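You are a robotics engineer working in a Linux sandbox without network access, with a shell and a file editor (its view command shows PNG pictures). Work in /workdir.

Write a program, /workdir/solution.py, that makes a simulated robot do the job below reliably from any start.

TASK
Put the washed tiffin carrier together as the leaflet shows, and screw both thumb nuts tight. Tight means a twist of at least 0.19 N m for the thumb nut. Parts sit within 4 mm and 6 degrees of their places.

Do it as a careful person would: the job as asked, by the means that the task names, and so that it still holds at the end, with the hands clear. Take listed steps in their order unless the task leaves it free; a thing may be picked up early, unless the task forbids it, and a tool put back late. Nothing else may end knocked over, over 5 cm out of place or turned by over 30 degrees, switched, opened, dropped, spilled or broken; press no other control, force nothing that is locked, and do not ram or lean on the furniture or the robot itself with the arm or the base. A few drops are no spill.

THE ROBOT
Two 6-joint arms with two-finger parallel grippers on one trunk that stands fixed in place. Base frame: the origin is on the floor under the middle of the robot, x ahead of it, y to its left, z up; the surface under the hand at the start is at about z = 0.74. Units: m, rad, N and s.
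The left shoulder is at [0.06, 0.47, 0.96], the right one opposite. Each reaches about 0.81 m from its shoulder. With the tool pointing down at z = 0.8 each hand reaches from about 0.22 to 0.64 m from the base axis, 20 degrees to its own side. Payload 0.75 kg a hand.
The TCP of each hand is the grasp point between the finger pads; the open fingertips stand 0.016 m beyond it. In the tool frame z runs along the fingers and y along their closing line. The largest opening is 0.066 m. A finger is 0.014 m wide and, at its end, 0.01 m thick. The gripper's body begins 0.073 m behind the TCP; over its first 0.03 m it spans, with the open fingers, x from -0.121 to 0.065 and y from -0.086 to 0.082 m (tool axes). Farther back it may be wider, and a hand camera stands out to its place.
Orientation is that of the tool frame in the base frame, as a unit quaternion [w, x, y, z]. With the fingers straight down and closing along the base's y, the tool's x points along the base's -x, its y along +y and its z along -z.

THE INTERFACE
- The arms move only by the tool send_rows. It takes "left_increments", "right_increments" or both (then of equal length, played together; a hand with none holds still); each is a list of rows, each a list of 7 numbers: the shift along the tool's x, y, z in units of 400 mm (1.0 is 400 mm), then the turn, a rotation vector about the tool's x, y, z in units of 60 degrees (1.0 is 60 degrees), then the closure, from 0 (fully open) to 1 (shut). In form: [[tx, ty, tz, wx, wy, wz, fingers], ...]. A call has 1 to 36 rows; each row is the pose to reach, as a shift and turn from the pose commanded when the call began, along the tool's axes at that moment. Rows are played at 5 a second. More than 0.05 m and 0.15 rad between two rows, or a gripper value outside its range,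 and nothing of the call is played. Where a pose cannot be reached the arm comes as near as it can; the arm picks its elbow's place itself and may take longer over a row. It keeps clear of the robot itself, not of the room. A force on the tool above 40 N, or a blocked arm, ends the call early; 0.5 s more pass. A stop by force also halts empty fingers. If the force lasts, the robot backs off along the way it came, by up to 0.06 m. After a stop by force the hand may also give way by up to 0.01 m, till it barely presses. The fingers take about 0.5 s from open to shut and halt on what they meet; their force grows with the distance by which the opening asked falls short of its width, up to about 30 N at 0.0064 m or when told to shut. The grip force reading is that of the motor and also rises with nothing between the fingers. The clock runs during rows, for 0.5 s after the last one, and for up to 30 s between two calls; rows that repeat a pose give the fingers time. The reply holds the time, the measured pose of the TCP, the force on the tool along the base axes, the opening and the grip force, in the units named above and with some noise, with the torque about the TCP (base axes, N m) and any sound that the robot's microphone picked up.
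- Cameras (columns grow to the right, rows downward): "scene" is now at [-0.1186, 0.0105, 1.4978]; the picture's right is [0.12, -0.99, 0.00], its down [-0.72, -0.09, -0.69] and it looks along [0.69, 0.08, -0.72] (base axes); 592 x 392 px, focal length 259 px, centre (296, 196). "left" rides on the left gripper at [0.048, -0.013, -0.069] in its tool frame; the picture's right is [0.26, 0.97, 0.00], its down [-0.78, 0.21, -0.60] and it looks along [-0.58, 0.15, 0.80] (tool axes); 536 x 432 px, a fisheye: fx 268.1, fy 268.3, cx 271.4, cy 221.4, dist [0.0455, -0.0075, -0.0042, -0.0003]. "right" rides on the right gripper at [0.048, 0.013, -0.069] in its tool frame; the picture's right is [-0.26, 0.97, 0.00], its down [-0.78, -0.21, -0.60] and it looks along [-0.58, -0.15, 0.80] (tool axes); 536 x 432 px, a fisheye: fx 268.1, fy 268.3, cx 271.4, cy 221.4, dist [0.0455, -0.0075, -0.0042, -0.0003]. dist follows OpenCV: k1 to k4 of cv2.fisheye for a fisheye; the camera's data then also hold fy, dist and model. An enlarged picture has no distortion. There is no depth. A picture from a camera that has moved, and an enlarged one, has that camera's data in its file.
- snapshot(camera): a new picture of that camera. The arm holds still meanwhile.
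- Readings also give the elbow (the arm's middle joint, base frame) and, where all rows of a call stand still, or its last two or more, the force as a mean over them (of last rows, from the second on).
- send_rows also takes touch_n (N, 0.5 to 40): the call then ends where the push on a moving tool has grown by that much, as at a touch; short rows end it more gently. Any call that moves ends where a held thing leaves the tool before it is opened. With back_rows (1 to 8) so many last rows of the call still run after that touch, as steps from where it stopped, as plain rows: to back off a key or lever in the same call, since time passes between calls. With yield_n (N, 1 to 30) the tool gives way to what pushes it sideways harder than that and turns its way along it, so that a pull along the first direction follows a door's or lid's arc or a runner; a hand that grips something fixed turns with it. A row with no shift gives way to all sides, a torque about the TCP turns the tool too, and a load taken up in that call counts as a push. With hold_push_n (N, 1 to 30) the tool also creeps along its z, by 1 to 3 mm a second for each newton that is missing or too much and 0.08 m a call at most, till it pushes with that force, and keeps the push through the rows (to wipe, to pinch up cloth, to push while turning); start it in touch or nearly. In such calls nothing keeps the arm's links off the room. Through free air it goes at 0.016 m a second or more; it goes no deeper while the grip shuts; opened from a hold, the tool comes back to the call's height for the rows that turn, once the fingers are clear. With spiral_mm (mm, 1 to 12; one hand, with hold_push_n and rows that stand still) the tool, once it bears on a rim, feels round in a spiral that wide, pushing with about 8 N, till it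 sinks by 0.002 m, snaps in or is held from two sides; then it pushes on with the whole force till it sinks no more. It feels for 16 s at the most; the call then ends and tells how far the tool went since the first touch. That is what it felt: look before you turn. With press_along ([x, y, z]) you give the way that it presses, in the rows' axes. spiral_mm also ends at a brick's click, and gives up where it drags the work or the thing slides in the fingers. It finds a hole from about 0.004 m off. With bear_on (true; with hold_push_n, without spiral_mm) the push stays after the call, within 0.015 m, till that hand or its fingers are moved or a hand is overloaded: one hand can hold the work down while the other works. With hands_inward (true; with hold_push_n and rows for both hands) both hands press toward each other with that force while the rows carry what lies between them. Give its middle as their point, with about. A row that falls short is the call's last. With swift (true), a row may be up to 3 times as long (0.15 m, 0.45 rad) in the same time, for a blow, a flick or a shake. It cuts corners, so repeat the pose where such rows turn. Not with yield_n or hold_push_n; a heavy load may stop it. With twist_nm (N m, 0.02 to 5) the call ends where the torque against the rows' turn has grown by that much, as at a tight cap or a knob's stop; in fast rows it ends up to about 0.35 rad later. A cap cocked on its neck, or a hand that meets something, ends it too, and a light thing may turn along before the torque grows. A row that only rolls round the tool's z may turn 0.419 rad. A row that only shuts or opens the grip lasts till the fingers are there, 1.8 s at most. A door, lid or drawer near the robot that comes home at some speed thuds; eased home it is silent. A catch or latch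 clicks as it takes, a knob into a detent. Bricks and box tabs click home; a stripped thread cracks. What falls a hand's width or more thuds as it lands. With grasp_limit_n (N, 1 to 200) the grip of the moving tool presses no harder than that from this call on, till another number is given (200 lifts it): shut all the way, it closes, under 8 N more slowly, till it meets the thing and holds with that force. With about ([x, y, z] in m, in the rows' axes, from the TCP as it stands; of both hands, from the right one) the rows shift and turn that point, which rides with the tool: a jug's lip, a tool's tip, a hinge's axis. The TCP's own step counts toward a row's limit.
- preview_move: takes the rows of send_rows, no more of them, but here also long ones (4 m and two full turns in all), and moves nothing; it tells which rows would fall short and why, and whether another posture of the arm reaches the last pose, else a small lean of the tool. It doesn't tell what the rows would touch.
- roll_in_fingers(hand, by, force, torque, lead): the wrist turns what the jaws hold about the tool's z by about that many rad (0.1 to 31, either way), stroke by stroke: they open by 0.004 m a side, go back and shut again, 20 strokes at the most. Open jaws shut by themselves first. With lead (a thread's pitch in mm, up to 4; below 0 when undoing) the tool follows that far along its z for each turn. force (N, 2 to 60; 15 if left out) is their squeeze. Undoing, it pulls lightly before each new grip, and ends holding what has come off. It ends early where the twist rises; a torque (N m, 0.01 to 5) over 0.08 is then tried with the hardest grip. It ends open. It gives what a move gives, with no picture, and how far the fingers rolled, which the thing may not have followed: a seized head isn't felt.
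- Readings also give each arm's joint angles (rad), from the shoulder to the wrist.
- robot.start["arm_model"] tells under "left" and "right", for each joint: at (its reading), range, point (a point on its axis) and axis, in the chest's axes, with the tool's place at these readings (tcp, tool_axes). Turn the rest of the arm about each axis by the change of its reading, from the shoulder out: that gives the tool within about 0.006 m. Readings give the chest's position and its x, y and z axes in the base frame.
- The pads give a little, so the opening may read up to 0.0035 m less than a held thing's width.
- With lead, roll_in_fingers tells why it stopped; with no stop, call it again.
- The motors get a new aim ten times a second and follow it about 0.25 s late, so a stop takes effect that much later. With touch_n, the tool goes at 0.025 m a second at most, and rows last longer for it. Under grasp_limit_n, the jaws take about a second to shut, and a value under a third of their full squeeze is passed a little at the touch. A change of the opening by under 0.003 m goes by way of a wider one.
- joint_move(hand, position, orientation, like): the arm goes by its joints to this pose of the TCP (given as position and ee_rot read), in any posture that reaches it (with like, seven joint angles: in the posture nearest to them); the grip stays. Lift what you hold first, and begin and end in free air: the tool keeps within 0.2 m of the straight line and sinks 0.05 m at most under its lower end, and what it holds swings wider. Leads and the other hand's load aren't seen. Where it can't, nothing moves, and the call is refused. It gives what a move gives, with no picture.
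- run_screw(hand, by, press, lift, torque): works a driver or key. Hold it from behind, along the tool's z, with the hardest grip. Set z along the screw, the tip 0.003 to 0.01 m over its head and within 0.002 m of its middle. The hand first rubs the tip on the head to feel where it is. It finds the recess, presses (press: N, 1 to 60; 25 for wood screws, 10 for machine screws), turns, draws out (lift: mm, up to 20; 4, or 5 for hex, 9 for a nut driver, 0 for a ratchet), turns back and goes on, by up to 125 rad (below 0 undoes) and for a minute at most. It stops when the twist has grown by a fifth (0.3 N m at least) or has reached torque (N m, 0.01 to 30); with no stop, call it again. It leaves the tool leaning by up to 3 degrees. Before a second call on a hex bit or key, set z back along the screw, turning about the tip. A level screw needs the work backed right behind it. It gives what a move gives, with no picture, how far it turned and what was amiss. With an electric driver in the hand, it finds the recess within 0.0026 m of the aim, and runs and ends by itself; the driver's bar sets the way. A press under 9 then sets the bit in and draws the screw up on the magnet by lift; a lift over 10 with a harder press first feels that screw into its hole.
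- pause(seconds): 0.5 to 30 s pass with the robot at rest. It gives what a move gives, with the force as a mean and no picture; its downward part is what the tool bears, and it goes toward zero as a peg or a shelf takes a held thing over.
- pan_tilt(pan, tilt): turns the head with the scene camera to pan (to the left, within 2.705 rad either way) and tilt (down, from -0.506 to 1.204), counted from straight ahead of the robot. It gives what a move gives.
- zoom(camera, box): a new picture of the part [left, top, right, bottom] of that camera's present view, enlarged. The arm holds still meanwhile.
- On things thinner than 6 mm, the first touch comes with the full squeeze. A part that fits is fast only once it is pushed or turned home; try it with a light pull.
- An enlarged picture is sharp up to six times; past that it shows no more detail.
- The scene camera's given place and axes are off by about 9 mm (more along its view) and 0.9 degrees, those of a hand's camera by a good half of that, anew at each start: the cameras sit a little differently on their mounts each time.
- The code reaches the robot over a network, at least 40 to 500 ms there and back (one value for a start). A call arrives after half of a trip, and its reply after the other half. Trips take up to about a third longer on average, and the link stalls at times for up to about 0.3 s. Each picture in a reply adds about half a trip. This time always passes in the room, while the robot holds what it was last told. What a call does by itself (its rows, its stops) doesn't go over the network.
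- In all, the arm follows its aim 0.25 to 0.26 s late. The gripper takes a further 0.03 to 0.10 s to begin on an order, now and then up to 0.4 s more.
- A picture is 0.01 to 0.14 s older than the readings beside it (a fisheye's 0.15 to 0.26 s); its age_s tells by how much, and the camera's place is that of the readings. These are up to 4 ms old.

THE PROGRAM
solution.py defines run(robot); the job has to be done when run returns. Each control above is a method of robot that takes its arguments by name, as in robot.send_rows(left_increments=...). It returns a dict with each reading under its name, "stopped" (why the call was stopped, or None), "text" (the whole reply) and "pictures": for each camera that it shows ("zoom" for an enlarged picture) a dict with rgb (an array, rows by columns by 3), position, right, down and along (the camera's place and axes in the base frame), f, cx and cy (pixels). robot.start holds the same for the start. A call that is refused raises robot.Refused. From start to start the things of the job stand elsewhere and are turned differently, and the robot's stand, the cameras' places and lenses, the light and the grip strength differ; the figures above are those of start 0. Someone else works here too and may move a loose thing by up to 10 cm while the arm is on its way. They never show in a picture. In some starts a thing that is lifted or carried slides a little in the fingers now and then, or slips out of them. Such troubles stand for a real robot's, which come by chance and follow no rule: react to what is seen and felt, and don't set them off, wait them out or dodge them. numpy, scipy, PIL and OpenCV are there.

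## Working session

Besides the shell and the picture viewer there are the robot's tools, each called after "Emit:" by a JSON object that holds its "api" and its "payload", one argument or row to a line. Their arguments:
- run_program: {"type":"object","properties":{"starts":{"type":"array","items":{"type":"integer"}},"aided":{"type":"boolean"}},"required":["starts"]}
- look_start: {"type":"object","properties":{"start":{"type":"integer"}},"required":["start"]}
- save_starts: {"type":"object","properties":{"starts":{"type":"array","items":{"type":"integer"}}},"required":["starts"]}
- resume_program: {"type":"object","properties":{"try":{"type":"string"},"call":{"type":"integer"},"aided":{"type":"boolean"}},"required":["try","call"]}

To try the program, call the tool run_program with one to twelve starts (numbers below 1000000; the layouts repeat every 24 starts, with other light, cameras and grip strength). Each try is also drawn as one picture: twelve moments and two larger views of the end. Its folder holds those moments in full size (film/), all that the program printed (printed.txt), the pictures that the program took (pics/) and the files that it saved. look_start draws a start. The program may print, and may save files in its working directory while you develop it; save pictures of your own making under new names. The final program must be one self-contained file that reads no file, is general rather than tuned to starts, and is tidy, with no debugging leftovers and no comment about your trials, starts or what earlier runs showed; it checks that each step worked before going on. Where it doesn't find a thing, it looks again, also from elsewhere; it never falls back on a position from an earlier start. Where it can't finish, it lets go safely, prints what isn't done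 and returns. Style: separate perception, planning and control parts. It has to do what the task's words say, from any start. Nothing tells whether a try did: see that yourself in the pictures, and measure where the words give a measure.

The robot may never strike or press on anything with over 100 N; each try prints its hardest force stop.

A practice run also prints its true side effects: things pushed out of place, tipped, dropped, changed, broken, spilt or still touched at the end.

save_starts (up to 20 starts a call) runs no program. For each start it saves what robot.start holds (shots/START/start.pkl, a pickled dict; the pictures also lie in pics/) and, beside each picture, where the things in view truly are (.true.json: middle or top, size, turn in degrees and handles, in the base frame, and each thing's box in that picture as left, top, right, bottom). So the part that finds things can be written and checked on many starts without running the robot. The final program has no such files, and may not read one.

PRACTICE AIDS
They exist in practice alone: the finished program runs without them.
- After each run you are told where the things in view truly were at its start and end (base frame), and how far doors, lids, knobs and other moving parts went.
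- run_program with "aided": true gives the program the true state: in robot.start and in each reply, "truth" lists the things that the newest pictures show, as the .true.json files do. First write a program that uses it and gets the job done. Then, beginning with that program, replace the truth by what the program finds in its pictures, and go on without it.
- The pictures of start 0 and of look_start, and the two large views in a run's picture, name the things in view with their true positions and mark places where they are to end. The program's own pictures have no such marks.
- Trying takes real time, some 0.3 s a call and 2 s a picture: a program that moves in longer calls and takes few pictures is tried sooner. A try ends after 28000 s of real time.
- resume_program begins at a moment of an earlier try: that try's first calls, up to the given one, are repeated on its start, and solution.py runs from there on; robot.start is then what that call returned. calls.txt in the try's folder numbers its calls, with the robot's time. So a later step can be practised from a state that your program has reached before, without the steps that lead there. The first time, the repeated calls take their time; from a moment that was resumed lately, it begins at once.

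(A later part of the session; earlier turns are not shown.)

```bash
cd /workdir/dev; cat p7_eyes.py p6_scene.py
```

```text
from p5_arm import *  #DEV
from p6_scene import *  #DEV

# ======================================================================================
# Perception 4: taking pictures, and keeping the scene and the arms' true places up to date.
# ======================================================================================

import devtools as DEV  #DEV
GOOD_FIT = 0.58         # the least support of a part that is there


class Eyes:
    def __init__(self, link, scene, arms):
        self.link, self.scene, self.arms = link, scene, arms
        self.whole = None

    def _with_arms(self, view, *left_out):
        view.screens = view.screens + [node for arm in self.arms if arm not in left_out for node in arm.solids()]
        return view

    def _snapshot(self, name, camera=None):
        return View(self.link.call("snapshot", camera=name)["pictures"][name], camera, name)

    def face_table(self, pan):
        self.link.call("pan_tilt", pan=pan, tilt=0.85)
        self.whole = self._snapshot("scene")

    def _zoom(self, camera, box):
        return self.link.call("zoom", camera=camera, box=[float(edge) for edge in box])["pictures"]["zoom"]

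    def close_up(self, things, wide=None):
        """An enlarged picture of the things, from the head or from the hand that took the wide picture."""
        wide = wide or self.whole
        pixels = wide.project(np.concatenate([apply(thing.pose, thing.shape.skin) for thing in things]))
        half = wide.size / 2 * np.clip(((np.ptp(pixels, axis=0) * 1.1 + 14) / wide.size).max(), 1 / 6 if wide is self.whole else 1 / 3, 1)
        middle = np.clip((pixels.min(0) + pixels.max(0)) / 2, half, wide.size - half)
        view = View(self._zoom(wide.name, np.r_[middle - half, middle + half]), wide.camera)
        view.screens = wide.screens
        return self._with_arms(view) if wide is self.whole else view

    def overview(self):
        """Two enlarged pictures side by side, which together show the table."""
        width, height = self.whole.size / 3
        bottom = np.clip(self.whole.project(apply(self.scene.trunk.pose, (TRUNK_FRONT, 0, TRUNK_TOP)))[1] + 4, height, 3 * height)
        boxes = [np.array([left, bottom - height, left + width, bottom]) for left in (0.5 * width, 1.5 * width)]
        tiles = [self._zoom("scene", box) for box in boxes]
        gains = [self.whole.rgb[top:low, left:right].mean((0, 1)) / tile["rgb"].mean((0, 1))
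                 for tile, (left, top, right, low) in zip(tiles, np.round(boxes).astype(int))]
        joined = np.hstack([tile["rgb"] * gain for tile, gain in zip(tiles, gains)])
        return self._with_arms(View(dict(tiles[0], rgb=joined), self.whole.camera))

    def find_furniture(self, overview):
        """Finds the board, sets the scene camera level by it and by the parts on it, and finds the leaflet."""
        scene, board, leaflet = self.scene, self.scene.board, self.scene.leaflet
        large = [*scene.tins, scene.lid, scene.frame]
        board.pose = rough_board(self.whole)
        place_trunk(self.whole, scene.trunk)
        best_step([self.whole], [board], board, grid(*[span(0.03, 0.005)] * 2, 0, 0, 0, span(12 * DEG, DEG)), 2, [scene.trunk])
        self.level_camera(overview, [], (12, 8, 5, 3, 2))
        self.search(overview, large, scene.work_area())
        self.level_camera(overview, [part for part in large if part.pose is not None and scene.board_margin(part.pose[:3, 3]) > 0.02],
                          (8, 5, 3, 2))
        spots = spots_between((0.6, -0.5), (1.0, 0.5), 0.1) + EZ * TABLE_TOP
        stances = about_z(span(12 * DEG, 3 * DEG))
        leaflet.pose = shifted(*sweep(self.whole, leaflet.shape, stances, spots, 0.1, 2)[0][1:])
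        adjust([self.whole], [leaflet], {leaflet: spread((0.05, 0.05, MM), (0.003, 0.003, 0.1))}, reaches=(5, 3, 2))
        return min(support([overview], board, scene.solids())[0], support([self.whole], leaflet, [])[0])

    def level_camera(self, view, parts, reaches):
        """Moves the scene camera till the board, and these parts on it, lie flat at the board's height."""
        things, trunk = [self.scene.board, *parts], self.scene.trunk
        beliefs = {thing: spread((0.05, 0.05, 1e-4), (1e-4, 1e-4, 0.1)) for thing in things}
        flat = {thing: upright(*thing.pose[:2, 3], TABLE_TOP + BOARD_SIZE[2], yaw_of(thing.pose)) for thing in things}
        fringe = Rider(view.camera, inverse(view.camera.pose) @ shifted(trunk.pose, EX * 5 * MM), trunk.shape)
        adjust([view], things, {**beliefs, view.camera: spread(0.009, DEG)}, [fringe], reaches, {**flat, view.camera: view.given})
        place_trunk(self.whole, trunk)

    def search(self, view, parts, area):
        """Looks for the parts in one picture, and checks each likely place in a close-up."""
        scene, wide = self.scene, view if view.name else None
        for part in parts:
            part.pose = None
        for screen in scene.solids() + view.screens:
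            view.blank(screen, SLACK)
        for kind in dict.fromkeys(part.kind for part in parts):
            wanted, found = [part for part in parts if part.kind is kind], Part(kind)
            for found.pose in likely_places(scene, view, kind, area, scene.solids(), len(wanted) + 3):
                if not wanted or scene.overlaps(found):
                    continue
                near = self.close_up([found], wide)
                fit = settle(scene, [near], found, scene.solids())
                print(f'  {kind.name} sweep 0.00 fit {fit:.2f}', found.pose[:3, 3].round(3), round(tilt_of(found.pose) / DEG))  #DEV
                DEV.show(near, [found], scene.solids(), 'found')  #DEV
                if fit > GOOD_FIT:
                    found.colour = wall_colour(near, found, scene.solids()) if kind is TIN else None
                    part = min(wanted, key=lambda part: hue_gap(part, found))
                    part.pose, part.colour = found.pose, found.colour
                    wanted.remove(part)
                    view.blank(part, SLACK)

    def hand_view(self, arm):
        """A picture from the hand, with its camera placed as the arm believes."""
        view = self._snapshot(arm.name, Node(arm.pose @ arm.mount))
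        own_hand = hand_shape(round(arm.opening / MM), arm.side, camera=False)
        view.screens.append(Rider(view.camera, inverse(arm.mount), own_hand))
        return self._with_arms(view, arm)

    def examine(self, arm, part):
        """Places a part as the hand before it sees it, seeking round about if need be; tells whether it was found."""
        spot = part.pose[:2, 3]
        found = self.observe([arm], [part])[0] > GOOD_FIT
        if part.kind is NUT:
            near = self.close_up([part], self.hand_view(arm))
            fit = settle(self.scene, [near], part, self.scene.solids(part))
            DEV.log('nut', '%.2f' % fit, part.pose[:3, 3].round(3), part.pose[:3, 2].round(2)); DEV.truth('nut', near=part.pose); DEV.show(near, [part], [], 'nut')  #DEV
            found = fit > GOOD_FIT
        if not found:
            self.search(self.hand_view(arm), [part], (spot - 0.13, spot + 0.13))
        return part.pose is not None

    def find_stack(self, overview):
        """Follows the frame, with the parts that sit in it, to where it now stands, and notes those that have gone."""
        scene = self.scene
        top = [part for part in [*scene.tins, scene.handle] if part.seated][-1]
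        stack, known = [scene.frame] + [part for part in scene.parts if part.seated], scene.frame.pose
        for reach in (0.01, 0.13):
            spot = known[:3, 3]
            stances = nudged(pose(EZ * top.seat[2, 3], scene.frame.pose[:3, :3]), grid(0, 0, 0, 0, 0, span(6 * reach, 6 * DEG)))
            spots = spots_between(spot[:2] - reach, spot[:2] + reach, 0.1) + EZ * spot[2]
            for _, stance, spot in sweep(overview, top.shape, stances, spots, min(0.1, 2 * reach), SLACK)[:1]:
                scene.frame.pose = pose(spot, stance[:3, :3])
            scene.follow_frame()
            near, ties = self.close_up(stack), {part: Rider(scene.frame, part.seat, part.shape) for part in stack[1:]}
            adjust([near], stack, {scene.frame: scene.resting_belief(scene.frame), **{part: seat_play(part) for part in ties}},
                   scene.solids(), (12, 6, 3, 2), ties)
            fit = support([near], top, scene.solids())[0]
            DEV.show(near, stack, [], 'stack'); DEV.log('stack at', scene.frame.pose[:3, 3].round(3), '%.2f' % fit)  #DEV
            if fit > GOOD_FIT:
                for nut in scene.nuts:
                    if nut.seated and in_sight(near, nut, scene.solids()) and support([near], nut, scene.solids())[0] < 0.45:
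                        nut.lose()
                return scene.follow_frame()
            scene.frame.pose = known
        scene.follow_frame()
        for part in scene.sequence()[scene.sequence().index(top):]:
            part.lose()
        raise Trouble(f"the frame was not found with its {top.name} on it")

    def find_on_frame(self, part):
        """Looks whether the part has come to rest on the frame, in its seat or where it was last seen."""
        scene = self.scene
        starts = [scene.frame.pose @ part.seat] + [part.pose] * (part.pose is not None)
        near = self.close_up([Node(start, part.shape) for start in starts])
        best_fit([near], part, starts, lambda part: part.belief(4 * MM, 5 * DEG), scene.solids(part), (12, 6, 3, 2))
        DEV.show(near, [part], scene.solids(part), 'onframe'); DEV.log('on frame', part.name, support([near], part, scene.solids(part)), scene.off_seat(part))  #DEV
        if support([near], part, scene.solids(part))[0] > GOOD_FIT + 0.1:
            part.seated = scene.sits_right(part)
        else:
            part.lose()

    def find_mount(self, arm):
        """Finds where the hand's camera sits, from how it sees the fingers."""
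        view = self._snapshot(arm.name, Node(arm.given_mount))
        fingers = Node(pose(), finger_edges(round(arm.opening / MM, 1)))
        best_step([view], [fingers], view.camera, grid(span(0.012, 0.002), span(0.012, 0.002), span(0.015, 0.003), 0, 0, 0), 3)
        adjust([view], [fingers], {view.camera: spread(0.005, 0.5 * DEG)}, reaches=(6, 3, 2), before={view.camera: arm.given_mount})
        arm.mount = view.camera.pose
        DEV.show(view, [fingers], [], 'mount')  #DEV
        DEV.log('mount', arm.name, DEV.fmt(difference(arm.mount, arm.given_mount)), support([view], fingers, [])[0])  #DEV
        return support([view], fingers, [])[0]

    def observe(self, arms, focus=(), head=False):
        """Fits the hands' cameras and the parts in focus to new pictures, and teaches the arms where they are.

        The parts in focus are left placed just as the first hand sees them. Returns how well each of them fits.
        """
        DEV.dump('observe', arms=arms, focus=focus, head=head)  #DEV
        scene, carried = self.scene, [arm.held for arm in self.arms if arm.held]
        views = [self.hand_view(arm) for arm in arms]
        views += [self.close_up(focus[:1], view) for view in views[1:]] + ([self.close_up(focus)] if head else [])
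        standing = [scene.board] + scene.solids(scene.trunk, *carried)
        before = {node: node.pose for node in standing + carried + [view.camera for view in views]}
        beliefs = {node: spread(mm(2, 2, 1), np.array([0.4, 0.4, 1]) * DEG) for node in standing}
        beliefs.update({part: scene.resting_belief(part, 5 * MM) for part in [scene.frame, *focus] if part in standing})
        for part in scene.parts:
            if part.seated:
                before[part], beliefs[part] = Rider(scene.frame, part.seat, part.shape), seat_play(part)
        for arm, view in zip(arms, views):
            to_camera = lever(view.eye - arm.pose[:3, 3])
            covariance = to_camera @ (2 * arm.error.covariance(arm.joints)) @ to_camera.T
            load = [Rider(view.camera, inverse(arm.mount) @ arm.in_hand, arm.held.shape)] if arm.held else []
            likeliest_step([view], standing, view.camera, covariance, [scene.trunk, *load])
            beliefs[view.camera] = np.linalg.inv(covariance)
            for rider in load:
                before[arm.held], arm.held.pose = rider, rider.pose
        beliefs.update({part: part.belief(3 * MM, 4 * DEG) for part in carried})
        adjust(views, standing + carried, beliefs, [scene.trunk], (6, 3), before)
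        for part in carried:
            refit(views, part, beliefs[part], scene.solids(part))
        covariances = adjust(views, standing + carried, beliefs, [scene.trunk], (3, 2)[not carried:], before)
        fits = [support(views, part, scene.solids(part))[0] for part in focus]
        for view in views: DEV.show(view, standing + carried, [scene.trunk], 'obs')  #DEV
        for arm, view in zip(arms, views):
            seen = [support([view], node, scene.solids(node)) for node in standing]
            borne_out = sum(fit * count for fit, count in seen)
            tool = view.camera.pose @ inverse(arm.mount)
            DEV.log('obs', arm.name, 'surprise', DEV.fmt(difference(tool, arm.pose)), 'fit %.2f of %d' % (borne_out / (1 + sum(c for _, c in seen)), sum(c for _, c in seen)), np.round(fits, 2))  #DEV
            if borne_out > 0.45 * sum(count for _, count in seen) + 20:
                to_tool = lever(tool[:3, 3] - view.eye)
                noise = to_tool @ covariances[view.camera] @ to_tool.T + np.linalg.inv(spread(0.5 * MM, 0.15 * DEG))
                arm.error.learn(arm.joints, difference(tool, arm.reading), noise)
        as_seen = arms[0].pose @ arms[0].mount @ inverse(views[0].camera.pose) if not carried else pose()
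        seen = [part for part, fit in zip(focus, fits) if fit > GOOD_FIT]
        seen += [scene.frame] * any(part.seated for part in seen)
        for node in sorted(standing, key=lambda node: isinstance(before[node], Rider)):
            expected = before[node]
            node.pose = as_seen @ node.pose if node in seen else expected.pose if isinstance(expected, Rider) else expected
        for arm in self.arms:
            arm.hold(arm.held)
        return fits
from p3_parts import *  #DEV
from contextlib import contextmanager
from itertools import permutations

# ======================================================================================
# Perception 3: what lies where. The scene camera, set level by the board, gives the frame
# in which everything is placed.
# ======================================================================================

STRAY = 0.11        # how far from the board, or from where it was put, a part is first sought


class Part(Node):
    """One part of the carrier; its pose is None until it has been found."""

    def __init__(self, kind):
        super().__init__(None, kind.shape)
        self.kind, self.name, self.colour = kind, kind.name, None
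        self.seat, self.seated = None, False        # its place in the frame's axes, and whether it is there
< truncated lines 240-242 >
        """Forgets where the part is."""
        self.pose, self.seated, self.held_out = None, False, []

    def belief(self, shift, turn):
        """As spread; a round part keeps its turn about its own axis, which no picture shows."""
        spin = np.r_[0, 0, 0, self.pose[:3, 2]] * self.kind.round / (0.1 * DEG)
        return spread(shift, turn) + np.outer(spin, spin)


class Scene:
    def __init__(self):
        self.trunk = Node(pose(), trunk_shape())
        self.board, self.leaflet = Node(None, board_shape()), Node(None, leaflet_shape())
        self.frame, self.lid, self.handle = Part(FRAME), Part(LID), Part(HANDLE)
        self.tins, self.nuts = [Part(TIN) for _ in range(3)], [Part(NUT) for _ in range(2)]
        self.parts = [*self.tins, self.lid, self.frame, self.handle, *self.nuts]
        self.side_margin = STRAY        # how far beside the board parts are sought

    def solids(self, *left_out):
        return [node for node in (self.trunk, self.leaflet, *self.parts) if node.pose is not None and node not in left_out]

    def board_margin(self, points):
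        """How far inside the board's rim the points lie."""
        return (BOARD_SIZE[:2] / 2 - np.abs(apply(inverse(self.board.pose), points)[..., :2])).min(-1)

    def table_margin(self, points):
        """How far inside that part of the table the points lie which is sure to be there, going by the board."""
        return (BOARD_SIZE[:2] / 2 + (0, 0.2) - np.abs(apply(inverse(self.board.pose), points)[..., :2])).min(-1)

    def level(self, points, margin=0.0):
        """The height of the board or the table under the points."""
        return TABLE_TOP + BOARD_SIZE[2] * (self.board_margin(points) > -margin)

    def headroom(self, points):
        """How far the points stay above the board and the table."""
        return (points[..., 2] - self.level(points, 2 * MM)).min(-1)

    def set_order(self, tins):
        """Gives each part its seat, with the tins in this order from the bottom up."""
        self.tins = tins
        for layer, part in enumerate([*tins, self.lid]):
            part.seat = pose(EZ * (BASE_TOP + layer * TIN_PITCH))
        self.handle.seat = shifted(self.lid.seat, EZ * 10 * MM)

    def sequence(self):
        return [*self.tins, self.lid, self.handle, *self.nuts]

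    @contextmanager
    def foreseen(self, station, part):
        """For a while sets the scene as it will be at the part's turn, with the frame at the station."""
        present, sequence = {other: other.pose for other in self.parts}, self.sequence()
        self.frame.pose = station
        for earlier in sequence[:sequence.index(part)]:
            if earlier.kind is not NUT:
                earlier.pose = station @ earlier.seat
        try:
            yield
        finally:
            for other, place in present.items():
                other.pose = place

    def work_area(self):
        reach = BOARD_SIZE[:2] / 2 + (STRAY, self.side_margin)
        return np.maximum(self.board.pose[:2, 3] - reach, (TRUNK_FRONT, -1)), self.board.pose[:2, 3] + reach

    def follow_frame(self):
        """Puts the seated parts where the frame now stands."""
        for part in self.parts:
            if part.seated:
                part.pose = self.frame.pose @ part.seat

    def on_rim(self, part):
        """Whether the part may be propped on the board's rim."""
        margins = self.board_margin(apply(part.pose, part.shape.skin))
        return margins.min() < 4 * MM and margins.max() > -4 * MM and self.board_margin(part.pose[:3, 3]) < 0.015

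    def resting_belief(self, part, shift=0.02):
        rise, tilt = (5 * MM, 0.5 * BOARD_SIZE[2] / part.shape.radius) if self.on_rim(part) else (1 * MM, 0)
        return part.belief((shift, shift, rise), np.array([1, 1, 20]) * DEG + tilt)

    def off_seat(self, part):
        """How far the part is from its seat, in the frame's axes, apart from turns that leave it the same."""
        off = inverse(self.frame.pose @ part.seat) @ part.pose
        return off[:3, 3], max(tilt_of(off), 0 if part.kind.round else abs(wrap(yaw_of(off), np.pi)))

    def over_frame(self, place):
        if self.frame.pose is None:
            return False
        x, y, z = apply(inverse(self.frame.pose), place[:3, 3])
        return np.hypot(x, y) < ROD_X + 0.01 and z > BASE_TOP / 2

    def sits_right(self, part):
        shift, turn = self.off_seat(part)
        return norm(shift) < 3.5 * MM and turn < (12 if part.kind is NUT else 4) * DEG

    def overlaps(self, part):
        """Whether the part, as placed, would run through something else."""
        middle = apply(part.pose, part.shape.skin.mean(0))
        return any(clearance(part, other) < -3 * MM or
                   (isinstance(other, Part) and norm((other.pose[:3, 3] - middle)[:2]) < 0.6 * other.shape.radius
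                    and other.kind in (TIN, LID, NUT))
                   for other in self.solids(part))


def seat_play(part):
    """How firmly a seated part keeps its place in the frame."""
    return spread(mm(0.4, 0.4, 2) if part.kind is NUT else 1.2 * MM, np.array([1.5, 1.5, 1]) * DEG)


def clearance(a, b):
    """The gap between two things, or some lower bound of it if they are far apart."""
    far = norm(a.pose[:3, 3] - b.pose[:3, 3]) - a.shape.radius - b.shape.radius
    return far if far > 0.03 else a.shape.distance(apply(inverse(a.pose) @ b.pose, b.shape.skin))


SLACK = 2       # pixels by which an edge may be off in a coarse search


def spots_between(low, high, step):
    counts = np.ceil((np.array(high) - low) / step).astype(int)
    x, y = (low[k] + (np.arange(counts[k]) + 0.5) / counts[k] * (high[k] - low[k]) for k in (0, 1))
    return grid(x, y, 0, 0, 0, 0)[:, :3]


def sweep(view, shape, stances, spots, cell, slack):
    """Slides the shape's outline round each spot in each stance; returns (score, stance, spot), the best first."""
    found, middle = [], shape.skin.mean(0)
    for spot in spots:
        if not view.busy(spot, 0.55 * cell + shape.radius, slack):
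            continue
        offsets = grid(*[span(0.55 * cell, slack / view.scale(spot))] * 2, 0, 0, 0, 0)[:, :3]
        centre = spot + EZ * middle[2]
        shifts = view.project(centre + offsets) - view.project(centre)
        for stance in stances:
            thing = Node(shifted(stance, spot), shape)
            outline = Outline(view, thing, (), gap=view.scale(spot) * min(shape.radius / 8, 0.02), margin=-60)
            if len(outline) > 12:
                scores = outline.slid(shifts, slack)
                found.append((scores.max(), stance, spot + offsets[scores.argmax()]))
    return sorted(found, key=lambda entry: -entry[0])


def support(views, thing, screens):
    """The share of the thing's outlines that the pictures bear out, and how much of them there is to see."""
    outlines = [Outline(view, thing, screens) for view in views]
    seen = sum(len(outline) for outline in outlines)
    return sum(outline.support() * len(outline) for outline in outlines) / max(seen, 1), seen


def in_sight(view, thing, screens):
    """Whether most of what the thing would show lies in the picture and is not hidden."""
    return len(Outline(view, thing, screens)) > 0.7 * len(Outline(view, thing, (), margin=-1000))


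def best_fit(views, thing, starts, belief, screens, reaches=(8, 4, 2)):
    """Fits the thing from each of the starts, with the belief that belief(thing) gives; it stays where it fits best."""
    fits = []
    for start in starts:
        thing.pose = start
        adjust(views, [thing], {thing: belief(thing)}, screens, reaches)
        fits.append((support(views, thing, screens)[0], thing.pose))
    thing.pose = max(fits, key=lambda entry: entry[0])[1]


def refit(views, part, belief, screens):
    """Searches round the pose of a part that may have slid or turned, and moves it only if that fits better."""
    starts = [part.pose]
    likeliest_step(views, [part], part, np.linalg.inv(belief), screens)
    starts.append(part.pose)
    if part.kind is TIN:
        part.pose = starts[0]
        best_step(views, [part], part, np.outer(span(8 * DEG, 0.5 * DEG), np.r_[0, 0, 0, part.pose[:3, 2]]), 3, screens)
        starts[0] = part.pose
    best_fit(views, part, starts, lambda _: belief, screens, (6, 2))


def nut_attitudes(scene, view, nut):
    """The poses in which a nut may lie and still show in the same place."""
    middle = EZ * 10 * MM
    stances, pixel = NUT.stances(45 * DEG), view.project(apply(nut.pose, middle))
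    heights = stances[:, 2] @ np.r_[middle, 1] + scene.level(nut.pose[:3, 3])
    if scene.on_rim(nut):
        leans = grid((20 * DEG, 65 * DEG), 0, np.arange(8) * 45 * DEG, 0, 0, 0)[:, :3]
        stances = np.r_[stances, pose(rotation=rot(leans * EZ) @ rot(leans * EX))]
        heights = np.r_[heights, np.full(len(leans), TABLE_TOP + 18 * MM)]
    return [pose(view.on_level(pixel, height) - stance[:3, :3] @ middle, stance[:3, :3]) for stance, height in zip(stances, heights)]


def plain_attitude(scene, view, place):
    """A nut's pose, stood upright on the board or the table if it nearly is, and otherwise spun so that its x axis is level."""
    axis, middle = place[:3, 2], EZ * NUT_MIDDLE
    if tilt_of(place) > 11 * DEG:
        return pose(place[:3, 3], axes_from(cross(axis, unit(cross(EZ, axis))), axis))
    standing_on = lambda height: view.on_level(view.project(apply(place, middle)), height + NUT_MIDDLE) - middle
    return pose(standing_on(scene.level(standing_on(TABLE_TOP + BOARD_SIZE[2]), 7 * MM)))


def settle(scene, views, part, screens):
    """Fits a part that is known within a centimetre or so; returns how well it fits."""
    scale = min(view.scale(part.pose[:3, 3]) for view in views)
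    if part.kind in (TIN, FRAME):
        adjust(views, [part], {part: spread((0.01, 0.01, 1e-4), 1e-3)}, screens, reaches=(8 * MM * scale, 3 * MM * scale))
        best_step(views, [part], part, grid(span(2 * MM, 2 * MM), span(2 * MM, 2 * MM), 0, 0, 0, span(90 * DEG, DEG)), 2, screens)
    turns = span(9 * DEG, 1.5 * DEG) if part.kind is HANDLE else 0
    best_step(views, [part], part, grid(span(9 * MM, 1.5 * MM), span(9 * MM, 1.5 * MM), 0, 0, 0, turns), 2, screens)
    starts = nut_attitudes(scene, views[0], part) if part.kind is NUT and scale > 1500 else [part.pose]
    best_fit(views, part, starts, scene.resting_belief, screens, (max(5, 2.5 * MM * scale), 3, 2))
    fit, seen = support(views, part, screens)
    if part.kind is NUT:
        part.pose = plain_attitude(scene, views[0], part.pose)
    return fit * min(1.0, seen / (0.6 * support(views, part, ())[1] + 1))


def likely_places(scene, view, kind, area, screens, count):
    """Up to count poses, the best first, in which the picture may show a part of this kind."""
    cell = min(0.1, 0.25 * (view.eye[2] - TABLE_TOP))
    spots = spots_between(*area, cell)
    spots[:, 2] = scene.level(spots)
    stances = kind.stances(12 * DEG if kind is HANDLE else 45 * DEG if kind is NUT else np.pi)
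    found, tried, fits = sweep(view, kind.mark, stances, spots, cell, SLACK), [], []
    for score, stance, spot in found:
        if score < max(0.3, 0.5 * found[0][0]) or len(fits) == count:
            break
        if any(norm(spot - other) < 0.02 and (kind is NUT or abs(tilt - tilt_of(stance)) < 0.1) for other, tilt in tried):
            continue
        tried.append((spot, tilt_of(stance)))
        part = Part(kind)
        part.pose = shifted(stance, view.on_level(view.project(spot), scene.level(spot)))
        if not scene.overlaps(part):
            fits.append((settle(scene, [view], part, screens), part.pose))
    print('   likely', kind.name, [(round(f, 2), round(tilt_of(p) / DEG)) for f, p in fits])  #DEV
    return [place for fit, place in sorted(fits, key=lambda entry: -entry[0]) if fit > 0.4]


def rough_board(view):
    """The board's pose, from where the colour that prevails in front of the robot is densest."""
    step, top = 0.01, TABLE_TOP + BOARD_SIZE[2]
    points = np.stack([*np.mgrid[0.05:0.95:step, -0.7:0.7:step], np.full((90, 140), top)], -1)
    tints = chroma(view.colours(view.project(points)))
    central = tints[(np.abs(points[..., :2] - (0.45, -0.04)) < (0.1, 0.2)).all(-1)]
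    alike = np.abs(tints - np.median(central.real) - 1j * np.median(central.imag)) < 0.1
    density = cv2.blur(alike.astype(np.float32), tuple(int(n) for n in BOARD_SIZE[1::-1] / step))
    return pose(points[density > 0.99 * density.max()].mean(0))


def place_trunk(view, trunk):
    """Fits the robot's trunk to the nearest long edge that runs across the picture."""
    steps = grid(span(0.04, MM), 0, 0, 0, 0, span(2 * DEG, 0.25 * DEG))
    scores = Outline(view, trunk, ()).scores(inverse(view.camera.pose) @ nudged(pose(), steps), 0)
    if scores.max() > 0.35:
        trunk.pose = nudged(pose(), steps[np.argmax(np.minimum(scores, 0.35) - steps[:, 0])])
        adjust([view], [trunk], {trunk: spread((0.01, 1e-4, 1e-4), (1e-4, 1e-4, 0.03))}, reaches=(3, 2))


def wall_colour(view, tin, screens):
    """The colour of the tin's outside."""
    facing = np.arctan2(*(view.eye - tin.pose[:3, 3])[1::-1])
    points = np.array([tin.pose[:3, 3] + 61 * MM * heading(facing + turn) + EZ * height
                       for turn in span(1.1, 0.05) for height in mm(12, 30, 35, 40)])
    return np.median(view.colours(view.project(points[~hidden_by(screens, view.eye, points)])), axis=0)


def chroma(colours):
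    """Colours as complex numbers: the angle is the hue and the length the saturation."""
    return colours @ np.exp(2j * np.pi / 3 * np.arange(3)) / (colours.max(-1) + 5)


def hue_gap(part, other):
    return 0.0 if part.colour is None else abs(np.angle(chroma(part.colour) / chroma(other.colour)))


def stacking_order(view, leaflet, tins):
    """The tins from the bottom up, by which colour is drawn right above which on the leaflet."""
    low_left, low_right, _, high_left = apply(leaflet.pose, LEAFLET_FACE)
    up, across = np.mgrid[0.02:0.98:300j, 0.02:0.98:420j][..., None]
    colours = view.colours(view.project(low_left + up * (high_left - low_left) + across * (low_right - low_left)))
    white_balance = 200 / np.median(colours, axis=(0, 1))
    drawn, real = chroma(colours * white_balance), chroma(np.array([tin.colour for tin in tins]) * white_balance)
    misses = np.abs(np.angle(drawn[..., None] / real))
    vivid = (np.abs(drawn) > 0.17) & (misses.min(-1) < 35 * DEG)
    patches = [cv2.erode((vivid & (misses.argmin(-1) == k)).astype(np.uint8), np.ones((2, 5))) for k in range(len(tins))]
    above = lambda low, high: sum(int((patches[low][:-rise] & patches[high][rise:]).sum()) for rise in range(2, 10))
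    votes = {order: min(above(*pair) for pair in zip(order, order[1:])) for order in permutations(range(len(tins)))}
    best, second = sorted(votes, key=votes.get, reverse=True)[:2]
    print('votes', votes[best], votes[second])  #DEV
    return [tins[k] for k in best] if votes[best] > 2 * votes[second] + 20 else None
```

```bash
cd /workdir/dev; cat p8_planner.py
```

```text
from p7_eyes import *  #DEV
from collections import namedtuple
from scipy.sparse.csgraph import dijkstra

# ======================================================================================
# Planning: how to hold each part, where the frame should stand, and which way the arms go.
# ======================================================================================

DOWN = np.diag([-1.0, 1.0, -1.0])       # the fingers straight down
BACK_OFF, LIFT = 0.065, 0.04            # from where the hand comes to a part, and how far it first lifts it
OVER_NUT = 0.04                         # from where it comes to a nut on its rod
STEADY_LEAN = 35 * DEG                  # of the hand that steadies the carrier by one nut
RISKY = 4.0                             # what a pose costs that leaves the arm or the hand hardly any room
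Grasps = namedtuple("Grasps", "poses openings costs")
Transfer = namedtuple("Transfer", "arm grasp opening goal seats cost")


def pinches(contact, closing, leans, opening, cost=0.0, rolls=(0,), beyond=6 * MM, way=-EZ):
    """Grasps that come this way to one spot, which lies beyond the TCP.

    They lean about the closing line and roll about the line across it.
    """
    found = []
    for lean in np.array(leans) * DEG:
        for roll in np.array(rolls) * DEG:
            rolled = rot(cross(way, closing) * roll)
            along = rolled @ rot(closing * lean) @ way
            for sign in (1, -1):
                place = pose(contact - beyond * along, axes_from(sign * rolled @ closing, along))
                found.append((place, opening, cost + 0.8 * min(lean ** 2, 0.7) + roll ** 2))
    return found


@lru_cache(None)
def grasps_for(kind):
    """The tool's poses in the part's frame, without those in which the open hand would touch the part."""
    leans, around = (0, 12, -12, 24, -24, 36, -36, 48, -48, 58, -58), np.arange(0, 180, 15) * DEG
    if kind is TIN:
        sets = [pinches(side * 59 * MM * heading(turn) + mm(0, 0, z), heading(turn), some, 28 * MM, cost + 0.8 * np.cos(turn) ** 2)
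                for z, some, cost in ((37, leans[:7], 0), (43, leans[7:9], 0.6))
                for turn in np.arange(30, 151, 15) * DEG for side in (1, -1)]
    elif kind is LID:
        sets = [pinches(mm(0, 0, 24.5), heading(turn), leans, 46 * MM) for turn in around[::2]]
    elif kind is NUT:
        sets = [pinches(EZ * (NUT_MIDDLE + rise), heading(turn), np.unique(np.outer(some, (1, -1))), 44 * MM, 200 * rise,
                        beyond=NUT_GRIP - NUT_MIDDLE)
                for rise, some in ((0, (0, 15, 30, 45, 56, 67, 90, 120)), (3.5 * MM, (40, 56))) for turn in around[::2]]
    elif kind is HANDLE:
        sets = [pinches(EZ * BAR_Z, EY, leans[:7], 38 * MM, rolls=(0, 15, -15, 30, -30, 45, -45))]
        sets += [pinches(mm(x * end, 4 * side, z), closing, range(-45, 46, 15), 20 * MM, 0.4, beyond=8 * MM, way=-side * EY)
                 for x, z, closing in ((35.3, 25, EX), (35.3, 38, EX), (60, 1.5, EZ)) for end in (1, -1) for side in (1, -1)]
    else:
        sets = [pinches(mm(end * 74.1, 0, 157), EX, leans, 32 * MM) for end in (1, -1)]
    usable = [(place, opening, cost) for place, opening, cost in sum(sets, [])
              if hand_shape(round(opening / MM), 0).distance(apply(inverse(place), kind.shape.skin)) > 1.5 * MM]
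    return Grasps(*map(np.array, zip(*usable)))


def backed_off(tool, distance=BACK_OFF):
    return tool @ pose(-EZ * distance)


def seat_poses(scene, part):
    """The poses, all equally good, in which the part sits in its place."""
    turns = np.arange(0, 360, 180 if part.kind in (TIN, HANDLE) else 15) * DEG
    return scene.frame.pose @ part.seat @ about_z(turns)


def clearing_lift(scene, place):
    """How far a part in this place is lifted before it is carried off; in the frame that is above the rods."""
    below_top = scene.frame.pose[2, 3] + ROD_TOP - place[2, 3]
    return below_top + 14 * MM if scene.over_frame(place) and below_top > -4 * MM else LIFT


def nut_grasp(side, height, lean=0.0):
    """The tool on a nut on its rod, in the frame's axes: its camera toward the handle, its wrist leaning away.

    Leaning fingers hold the nut higher up, or their lower corners would pinch the handle's foot as well.
    """
    along = rot(EY * side * lean) @ -EZ
    contact = np.array([side * ROD_X, 0, height + NUT_GRIP - 6 * MM + 4 * MM * np.sin(lean)])
    return pose(contact - 6 * MM * along, axes_from(side * EY, along))


def parking(arm):
    return pose((0.33, 0.62 * arm.side, 1.03), DOWN)


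def lookouts(arm):
    """Poses high over the table, from which the hand's camera sees what the head does not."""
    return [pose((x, arm.side * y, 1.02), rot(EZ * arm.side * turn * DEG) @ DOWN)
            for x, y, turn in ((0.33, 0.3, -30), (0.36, 0.14, -80), (0.3, 0.12, -140), (0.3, 0.3, -140),
                               (0.4, 0.15, 0), (0.4, 0.3, 70), (0.45, 0.25, -50))]


class Obstacles:
    """Tells how much room things have among the given solids and over the table."""

    def __init__(self, scene, solids):
        self.scene = scene
        self.clouds = [apply(solid.pose, solid.shape.skin) for solid in solids]
        self.boxes = np.array([(cloud.min(0), cloud.max(0)) for cloud in self.clouds])

    def gap(self, things, enough=0.03, table=True):
        least = enough
        for thing in things:
            skin = apply(thing.pose, thing.shape.skin)
            low, high = skin.min(0) - enough, skin.max(0) + enough
            if table and low[2] < TABLE_TOP + BOARD_SIZE[2]:
                least = min(least, self.scene.headroom(skin))
            for k in np.flatnonzero((self.boxes[:, 0] < high).all(1) & (self.boxes[:, 1] > low).all(1)):
                near = self.clouds[k][((self.clouds[k] > low) & (self.clouds[k] < high)).all(1)]
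                least = min(least, thing.shape.distance(apply(inverse(thing.pose), near)))
            if least < 0:
                break
        return least


def reach_costs(arm, tools):
    """What it costs to bring the tool to each pose: more near the arm's limits, and infinite beyond them."""
    room = arm.linkage.room(arm.linkage.joints(tools))
    hopeful = (room > -0.3) & (tools[..., 2, 2] < -0.25)
    room[~hopeful] = -1
    if hopeful.any():
        room[hopeful] = arm.linkage.room(arm.joints_for(tools[hopeful]))
    return np.where(room > 0.04, 4 * np.maximum(0.6 - room, 0) ** 2 + RISKY * (room < 0.12), np.inf)


class Planner:
    def __init__(self, scene, arms):
        self.scene, self.arms = scene, arms
        self.failed = []        # arms and grasps with which the part now at hand did not get to its place

    def other(self, arm):
        return self.arms[arm is self.arms[0]]

    def arm_for(self, nut):
        """The arm on whose side the nut's rod stands."""
        return self.arms[int(nut.seat[0, 3] * self.scene.frame.pose[1, 0] < 0)]

    def nut_tool(self, nut, lean=0.0):
        return self.scene.frame.pose @ nut_grasp(np.sign(nut.seat[0, 3]), nut.seat[2, 3], lean)

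    def gaps(self, arm, enough):
        """A function that tells how much room the arm and its load have in a posture."""
        obstacles = Obstacles(self.scene, self.scene.solids(arm.held) + self.other(arm).solids())

        def gap(q):
            things = arm.solids(q)
            load = [Node(things[0].pose @ arm.in_hand, arm.held.shape)] if arm.held else []
            return min(obstacles.gap(things + load, enough), arm.trunk_room(q) + 5 * MM)
        return gap

    def route(self, arm, goal):
        """Postures that lead from the present one to the goal posture, clear of everything."""
        for margin in (0.02, 0.008):
            if arm.linkage.room(goal) > 0 and (path := self._route(arm, goal, margin)) is not None:
                return path
        raise Trouble(f"there is no clear way for the {arm.name} arm")

    def _route(self, arm, goal, margin):
        start, gap = arm.joints, self.gaps(arm, margin)
        stops = [start, goal]
        for q in (start, goal, (start + goal) / 2):
            tool = arm.linkage.tool(q)
            inward = -heading(q[0])
            stops += [arm.linkage.joints(shifted(tool, EZ * up + inward * back))
                      for up in (0.04, 0.08, 0.13, 0.19, 0.26) for back in (0, 0.05, 0.12)]
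        stops = np.array(stops[:2] + [q for q in stops[2:] if arm.linkage.room(q) > 0.08 and gap(q) > 0.95 * margin])
        tools = arm.linkage.tool(stops)
        lengths = (np.linalg.norm(tools[:, None, :3, 3] - tools[:, :3, 3], axis=-1) +
                   0.08 * np.abs(stops[:, None] - stops).max(-1) + 0.02)
        end_gaps, cleared = np.array([gap(start), gap(goal)]), set()

        def is_clear(a, b):
            shares = np.linspace(0, 1, int(lengths[a, b] / 0.012) + 2)[1:-1]
            for share in np.random.default_rng(0).permutation(shares):
                q = stops[a] + share * (stops[b] - stops[a])
                from_ends = np.linalg.norm(arm.linkage.tool(q)[:3, 3] - tools[:2, :3, 3], axis=1)
                if gap(q) < min(0.95 * margin, *(end_gaps - 2 * MM + 0.12 * from_ends)):
                    return False
            return True

        while True:
            distance, previous = dijkstra(lengths, indices=0, return_predecessors=True)
            if np.isinf(distance[1]) or end_gaps[1] < 0:
                return None
            chain = [1]
            while chain[0]:
                chain.insert(0, previous[chain[0]])
            for leg in set(zip(chain, chain[1:])) - cleared:
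                if not is_clear(*leg):
                    lengths[leg] = lengths[leg[::-1]] = np.inf
                    break
                cleared.add(leg)
            else:
                return stops[chain[1:]]

    def watching_pose(self, arm, targets):
        """A pose on the idle hand's own side from which its camera sees the targets, which lie near the rods' tops."""
        middle, poses, eyes, costs = targets.mean(0), [], [], []
        for bearing, rise, distance, dip in grid(np.arange(20, 161, 10) * DEG, np.array([10, 20, 30]) * DEG, (0.23, 0.27, 0.31),
                                                 np.array([40, 50, 60, 70]) * DEG, 0, 0)[:, :4]:
            outward = heading(arm.side * bearing)
            eyes.append(middle + distance * (outward * np.cos(rise) + EZ * np.sin(rise)))
            rotation = axes_from(cross(outward, EZ), -EZ * np.cos(dip) - outward * np.sin(dip))
            poses.append(pose(eyes[-1] - rotation @ arm.mount[:3, 3], rotation))
            off_axis = np.arccos(unit(rotation @ (-0.25, 0, 1)) @ unit(middle - eyes[-1]))
            costs.append(8 * off_axis ** 2 + 3 * distance + rise + 0.6 * abs(outward @ self.scene.frame.pose[:3, 0]))
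        screens = self.scene.solids(self.scene.frame, *self.scene.nuts, self.other(arm).held) + self.other(arm).solids()
        probes = (targets[:, None] + 8 * MM * np.r_[np.eye(3)[:2], -np.eye(3)[:2]]).reshape(-1, 3)
        costs = costs + reach_costs(arm, np.array(poses))
        for k in np.flatnonzero(np.isfinite(costs)):
            costs[k] += 3 * hidden_by(screens, eyes[k], probes).mean()
        obstacles = Obstacles(self.scene, self.scene.solids() + self.other(arm).solids())
        for k in np.argsort(costs)[:np.isfinite(costs).sum()]:
            if obstacles.gap(arm.solids(arm.joints_for(poses[k])), 0.05) > 0.045:
                print('   watch', k, costs[k].round(2), (eyes[k] - middle).round(2))  #DEV
                return poses[k]
        raise Trouble(f"the {arm.name} hand finds no place to watch from")

    def viewpoint(self, nut):
        """The arm, and the pose for its tool, to have a close look at a loose nut."""
        grasps, obstacles = grasps_for(NUT), Obstacles(self.scene, self.scene.solids())
        tools = backed_off(pose(nut.pose[:3, 3]) @ grasps.poses, BACK_OFF + 0.02)
        costs = np.array([reach_costs(arm, tools) + grasps.costs for arm in self.arms])
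        for k in np.argsort(costs, None)[:np.isfinite(costs).sum()]:
            arm, tool = self.arms[k // len(tools)], tools[k % len(tools)]
            if obstacles.gap(arm.solids(arm.joints_for(tool))) > 0.02 and not self._screened(arm, tool, nut):
                return arm, tool
        raise Trouble("no hand can get near the nut")

    def stopovers(self, part, solids=None):
        """Poses in which the part can be put down, with room for a hand round it: for either arm and for both."""
        spots = spots_between((0.2, -0.4), (0.56, 0.4), 0.02)
        margins = self.scene.board_margin(spots)
        beside = np.minimum(-margins, self.scene.table_margin(spots)) > part.shape.radius + 0.01
        spots = spots[(margins > min(part.shape.radius + 0.005, 0.045)) | beside]
        spots[:, 2] = self.scene.level(spots)
        cloud = np.concatenate([apply(solid.pose, solid.shape.skin[::3]) for solid in solids or self.scene.solids(part)])
        keep_off = min(part.shape.radius, 0.065) + np.clip(cloud[:, 2] - TABLE_TOP - 0.04, 0, 0.06)
        room = np.array([(np.linalg.norm(cloud[:, :2] - spot[:2], axis=1) - keep_off).min() for spot in spots])
        reaches = [np.linalg.norm(spots[:, :2] - arm.linkage.shoulder[:2], axis=1) for arm in self.arms]
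        chosen = np.zeros((0, 3))
        for reach in [np.max(reaches, 0), *reaches] * 3:
            free = (room > -0.015) & (np.linalg.norm(spots[:, None] - chosen, axis=-1) > 0.06).all(1)
            if free.any():
                chosen = np.r_[chosen, spots[free][[np.argmin((np.maximum(reach - 0.48, 0) - np.minimum(room, 0.05))[free])]]]
        return shifted(part.kind.stances(30 * DEG, True), chosen[:, None]).reshape(-1, 4, 4)

    def seating_cost(self, part):
        transfer = self.try_transfer(part, seat_poses(self.scene, part), seats=True, most_stops=0)
        return transfer.cost if transfer else np.inf

    def share_rods(self):
        """Gives the loose nuts the free rods to which they are most easily brought."""
        nuts, rods = self.scene.nuts, pose([(side * ROD_X, 0, THREAD_START) for side in (1, -1)])

        def cost(nut, rod):
            if nut.seated or nut.pose is None:
                return 100 * (nut.seated and nut.seat[0, 3] != rod[0, 3])
            nut.seat = rod
            return min(self.seating_cost(nut), 4 + tilt_of(nut.pose) + norm((self.scene.frame.pose @ rod - nut.pose)[:2, 3]))

        for nut, rod in zip(nuts, min(rods, rods[::-1], key=lambda order: sum(map(cost, nuts, order)))):
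            if not nut.seated:
                nut.seat = rod

    def waiting_places(self, part, station):
        """Where the part had better wait, if it would be hard to get at beside a stack on that station."""
        scene, present = self.scene, [Node(solid.pose, solid.shape) for solid in self.scene.solids(part)]
        with scene.foreseen(station, part):
            if (as_it_lies := self.seating_cost(part)) < 1.1:
                return []
            places, costs = self.stopovers(part, present + scene.solids(part)), []
            places, alike = places[places[:, 2, 2] > 0.9], 12 if part.kind.round else 1
            for part.pose in places[::alike]:
                costs += [self.seating_cost(part)] * alike
        places = places[np.less(costs, min(as_it_lies - 0.5, min(costs, default=0) + 0.3))]
        transfer = len(places) and self.try_transfer(part, places)
        return places if transfer and transfer.cost < as_it_lies else []

    def try_transfer(self, *arguments, **options):
        try:
            return self.transfer(*arguments, **options)
        except Trouble:
            return None

    def transfer(self, part, goals, seats=False, most_stops=2):
        """The first transfer on the cheapest way of the part to any of the goals, directly or by way of the table.

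        A part that is in a hand begins its way as it is held. Grasps that have failed on it are shunned.
        """
        grasps, holders = grasps_for(part.kind), [arm for arm in self.arms if arm.held is part]
        for arm in holders:
            held = (inverse(arm.in_hand), arm.opening + 0.018, 0.0)
            grasps = Grasps(*(np.concatenate([[one], others]) for one, others in zip(held, grasps)))
        obstacles = Obstacles(self.scene, self.scene.solids(part))
        places = np.concatenate([[part.pose], goals, self.stopovers(part) if most_stops else goals[:0]])
        lifts = np.array([clearing_lift(self.scene, place) if part.kind is not FRAME else LIFT for place in places])
        tools, ends = places[:, None] @ grasps.poses, slice(1, 1 + len(goals))
        for arm in holders:
            tools[:, 0] = self.off_the_table(arm, tools[:, 0])
        costs = np.full((2,) + tools.shape[:2], np.inf)
        costs[:, :ends.stop] = self._hold_costs(tools[:ends.stop], lifts[:ends.stop]) + grasps.costs / 2
        tested, found = np.zeros(costs.shape, bool), []
        if seats and part.kind is NUT:
            costs[:, ends] += 0.3 * np.linalg.norm(rotvec(tools[ends] @ inverse(self.nut_tool(part))), axis=-1)
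        for arm, grasp in self.failed:
            costs[self.arms.index(arm), 0] += 0.7 * (np.abs(grasps.poses - grasp).max((1, 2)) < 0.3)
        for arm in holders:
            hold = self.arms.index(arm), 0, 0
            costs[:, 0], costs[hold], tested[hold] = np.inf, 0.0, True
        for stops in range(most_stops + 1):
            if stops == 1:
                lying = 0.3 * (places[ends.stop:, 2:3, 2] < 0.9)
                costs[:, ends.stop:] = self._hold_costs(tools[ends.stop:], lifts[ends.stop:]) + grasps.costs / 2 + lying
            for _ in range(600 if found else 3000):
                legs = cheapest_legs(costs, len(goals), stops)
                holds = [(arm, place, grasp) for arm, grasp, *both in legs for place in both]
                doubtful = [hold for hold in holds if not tested[hold]]
                if not doubtful:
                    break
                arm, place, grasp = doubtful[0]
                alike = np.abs(tools[..., :3, :] - tools[place, grasp, :3]).max((2, 3)) < 1e-6
                alike &= ~tested[arm] & np.isfinite(costs[arm])
                tested[arm] |= alike
                costs[arm, alike] += self._crowding(self.arms[arm], obstacles, Node(places[place], part.shape), tools[place, grasp],
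                                                    grasps.openings[grasp], lifts[place], place > len(goals) * seats)
            if legs and not doubtful:
                arm, grasp, _, place = legs[0]
                print('   plan', part.name, legs, [round(float(costs[hold]), 2) for hold in holds], tested.sum())  #DEV
                found.append(Transfer(self.arms[arm], grasps.poses[grasp], grasps.openings[grasp], places[place],
                                      seats and not stops, sum(costs[hold] for hold in holds)))
                if max(costs[hold] for hold in holds) < RISKY:
                    break
        if not found:
            raise Trouble(f"no hand can bring the {part.name} to its place")
        return min(found, key=lambda transfer: transfer.cost)

    def off_the_table(self, arm, tools):
        """The poses, raised a little where the fingers would touch the table as they let go."""
        corners = np.swapaxes(tools[..., :3, :3] @ arm.hand(arm.opening + 0.018).corners.T + tools[..., :3, 3:], -1, -2)
        return shifted(tools, EZ * np.clip(1.5 * MM - self.scene.headroom(corners), 0, 8 * MM)[..., None])

    def _hold_costs(self, tools, lifts):
        """By arm, place and grasp, as far as reach and the table allow."""
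        lowest = (tools[..., 2, :3] @ hand_shape(40, 0).corners.T).min(-1) + tools[..., 2, 3]
        usable = lowest > self.scene.level(tools[..., :3, 3], -0.02) + 0.8 * MM
        raised = shifted(tools, lifts[:, None, None] * EZ)
        costs = np.full((2,) + usable.shape, np.inf)
        for table, arm in zip(costs, self.arms):
            table[usable] = np.max([reach_costs(arm, poses[usable]) for poses in (tools, raised, backed_off(tools))], 0)
        return costs + 0.8 * (1 + tools[..., 2, 2])

    def _crowding(self, arm, obstacles, thing, tool, opening, lift, is_stopover):
        """What it costs that the hand comes near other things as it takes the thing there or leaves it."""
        tools = [backed_off(tool, share * BACK_OFF) for share in (0, 0.3, 0.6, 1)]
        tools += [shifted(tool, EZ * lift * share) for share in (0.25, 0.5, 0.75, 1)]
        if self.scene.headroom(apply(tool, arm.hand(opening).skin)) < 0.8 * MM:
            return np.inf
        postures = arm.joints_for(np.array(tools))
        gap = min(obstacles.gap(arm.solids(postures, opening), 0.015, table=False), arm.trunk_room(postures, opening))
        if is_stopover:
            coming_down = [Node(shifted(thing.pose, EZ * lift * share), thing.shape) for share in (0, 0.5, 1)]
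            gap = min(gap, obstacles.gap(coming_down, 0.015, table=False) - 5 * MM)
        if gap < MM:
            return np.inf
        return (0.015 - gap) * 60 + RISKY * (gap < 3 * MM) + 2 * self._screened(arm, backed_off(tool), thing)

    def _screened(self, arm, tool, thing):
        """The share of a thing that the trunk hides from the camera of a hand in this pose."""
        eye = (tool @ arm.mount)[:3, 3] - EX * 8 * MM
        return hidden_by([self.scene.trunk], eye, apply(thing.pose, thing.shape.skin[::20])).mean()

    def stations(self):
        """Poses for the frame, the best first, in which each arm can work at the rod on its side."""
        frame = self.scene.frame
        steps = grid(span(0.2, 0.008), span(0.3, 0.0125), 0, 0, 0, span(90 * DEG, 10 * DEG))
        places = nudged(upright(*frame.pose[:2, 3], TABLE_TOP + BOARD_SIZE[2], yaw_of(frame.pose)), steps)
        margins = np.min([self.scene.board_margin(places[:, :3] @ (x, 0, 0, 1)) for x in (ROD_X, -ROD_X)], 0)
        usable = (margins > 0.025) & (np.abs(places[:, 1, 0]) > np.cos(25 * DEG)) & (np.abs(places[:, 1, 3]) < 0.15)
        steps, places, margins = steps[usable], places[usable], margins[usable]
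        costs = (steps.any(1) * 0.5 + 1.5 * np.linalg.norm(steps[:, :2], axis=1) + 0.2 * np.abs(steps[:, 5]) +
                 1.5 * places[:, 0, 0] ** 2 + 10 * np.maximum(0.33 - places[:, 0, 3], 0) + 25 * np.maximum(0.07 - margins, 0))
        for arm in self.arms:
            facing = np.where(places[:, 1:2, :1] * arm.side > 0, places, places @ upright(0, 0, 0, np.pi))
            tools = [backed_off(nut_grasp(1, THREAD_START, lean), OVER_NUT) for lean in (0, STEADY_LEAN)]
            reach = reach_costs(arm, facing[:, None] @ tools).max(1)
            costs += reach + 5 * np.maximum(reach - 0.4, 0)
        for part in self.scene.parts:
            if part is not frame and part.pose is not None:
                crowding = 12 * (0.16 - np.linalg.norm(places[:, :2, 3] - part.pose[:2, 3], axis=1))
                costs += crowding.clip(0, 0.3 if part.kind is NUT else None)
        obstacles = Obstacles(self.scene, self.scene.solids(frame, *self.scene.nuts))
        for k in np.argsort(costs)[:np.isfinite(costs).sum()]:
            if not steps[k].any() or obstacles.gap([Node(places[k], frame.shape)], table=False) > 0.012:
                print('   station', places[k][:2, 3].round(3), steps[k].round(3), costs[k].round(2))  #DEV
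                yield places[k]


def cheapest_legs(costs, goals, stopovers):
    """Legs (arm, grasp, from, to) from place 0 to one of the next goals places, through so many of the rest."""
    number = np.arange(costs.shape[1])
    totals, stages = np.where(number == 0, 0.0, np.inf), []
    for allowed in [number > goals] * stopovers + [(number > 0) & (number <= goals)]:
        taken = costs + totals[:, None]
        brought = costs + taken.min(1, keepdims=True)
        totals = np.where(allowed, brought.min((0, 2)), np.inf)
        stages.append((taken, brought))
    legs, place = [], int(totals.argmin())
    for taken, brought in reversed(stages) if np.isfinite(totals[place]) else ():
        arm, grasp = divmod(int(brought[:, place].argmin()), costs.shape[2])
        end, place = place, int(taken[arm, :, grasp].argmin())
        legs.insert(0, (arm, grasp, place, end))
    return legs
```

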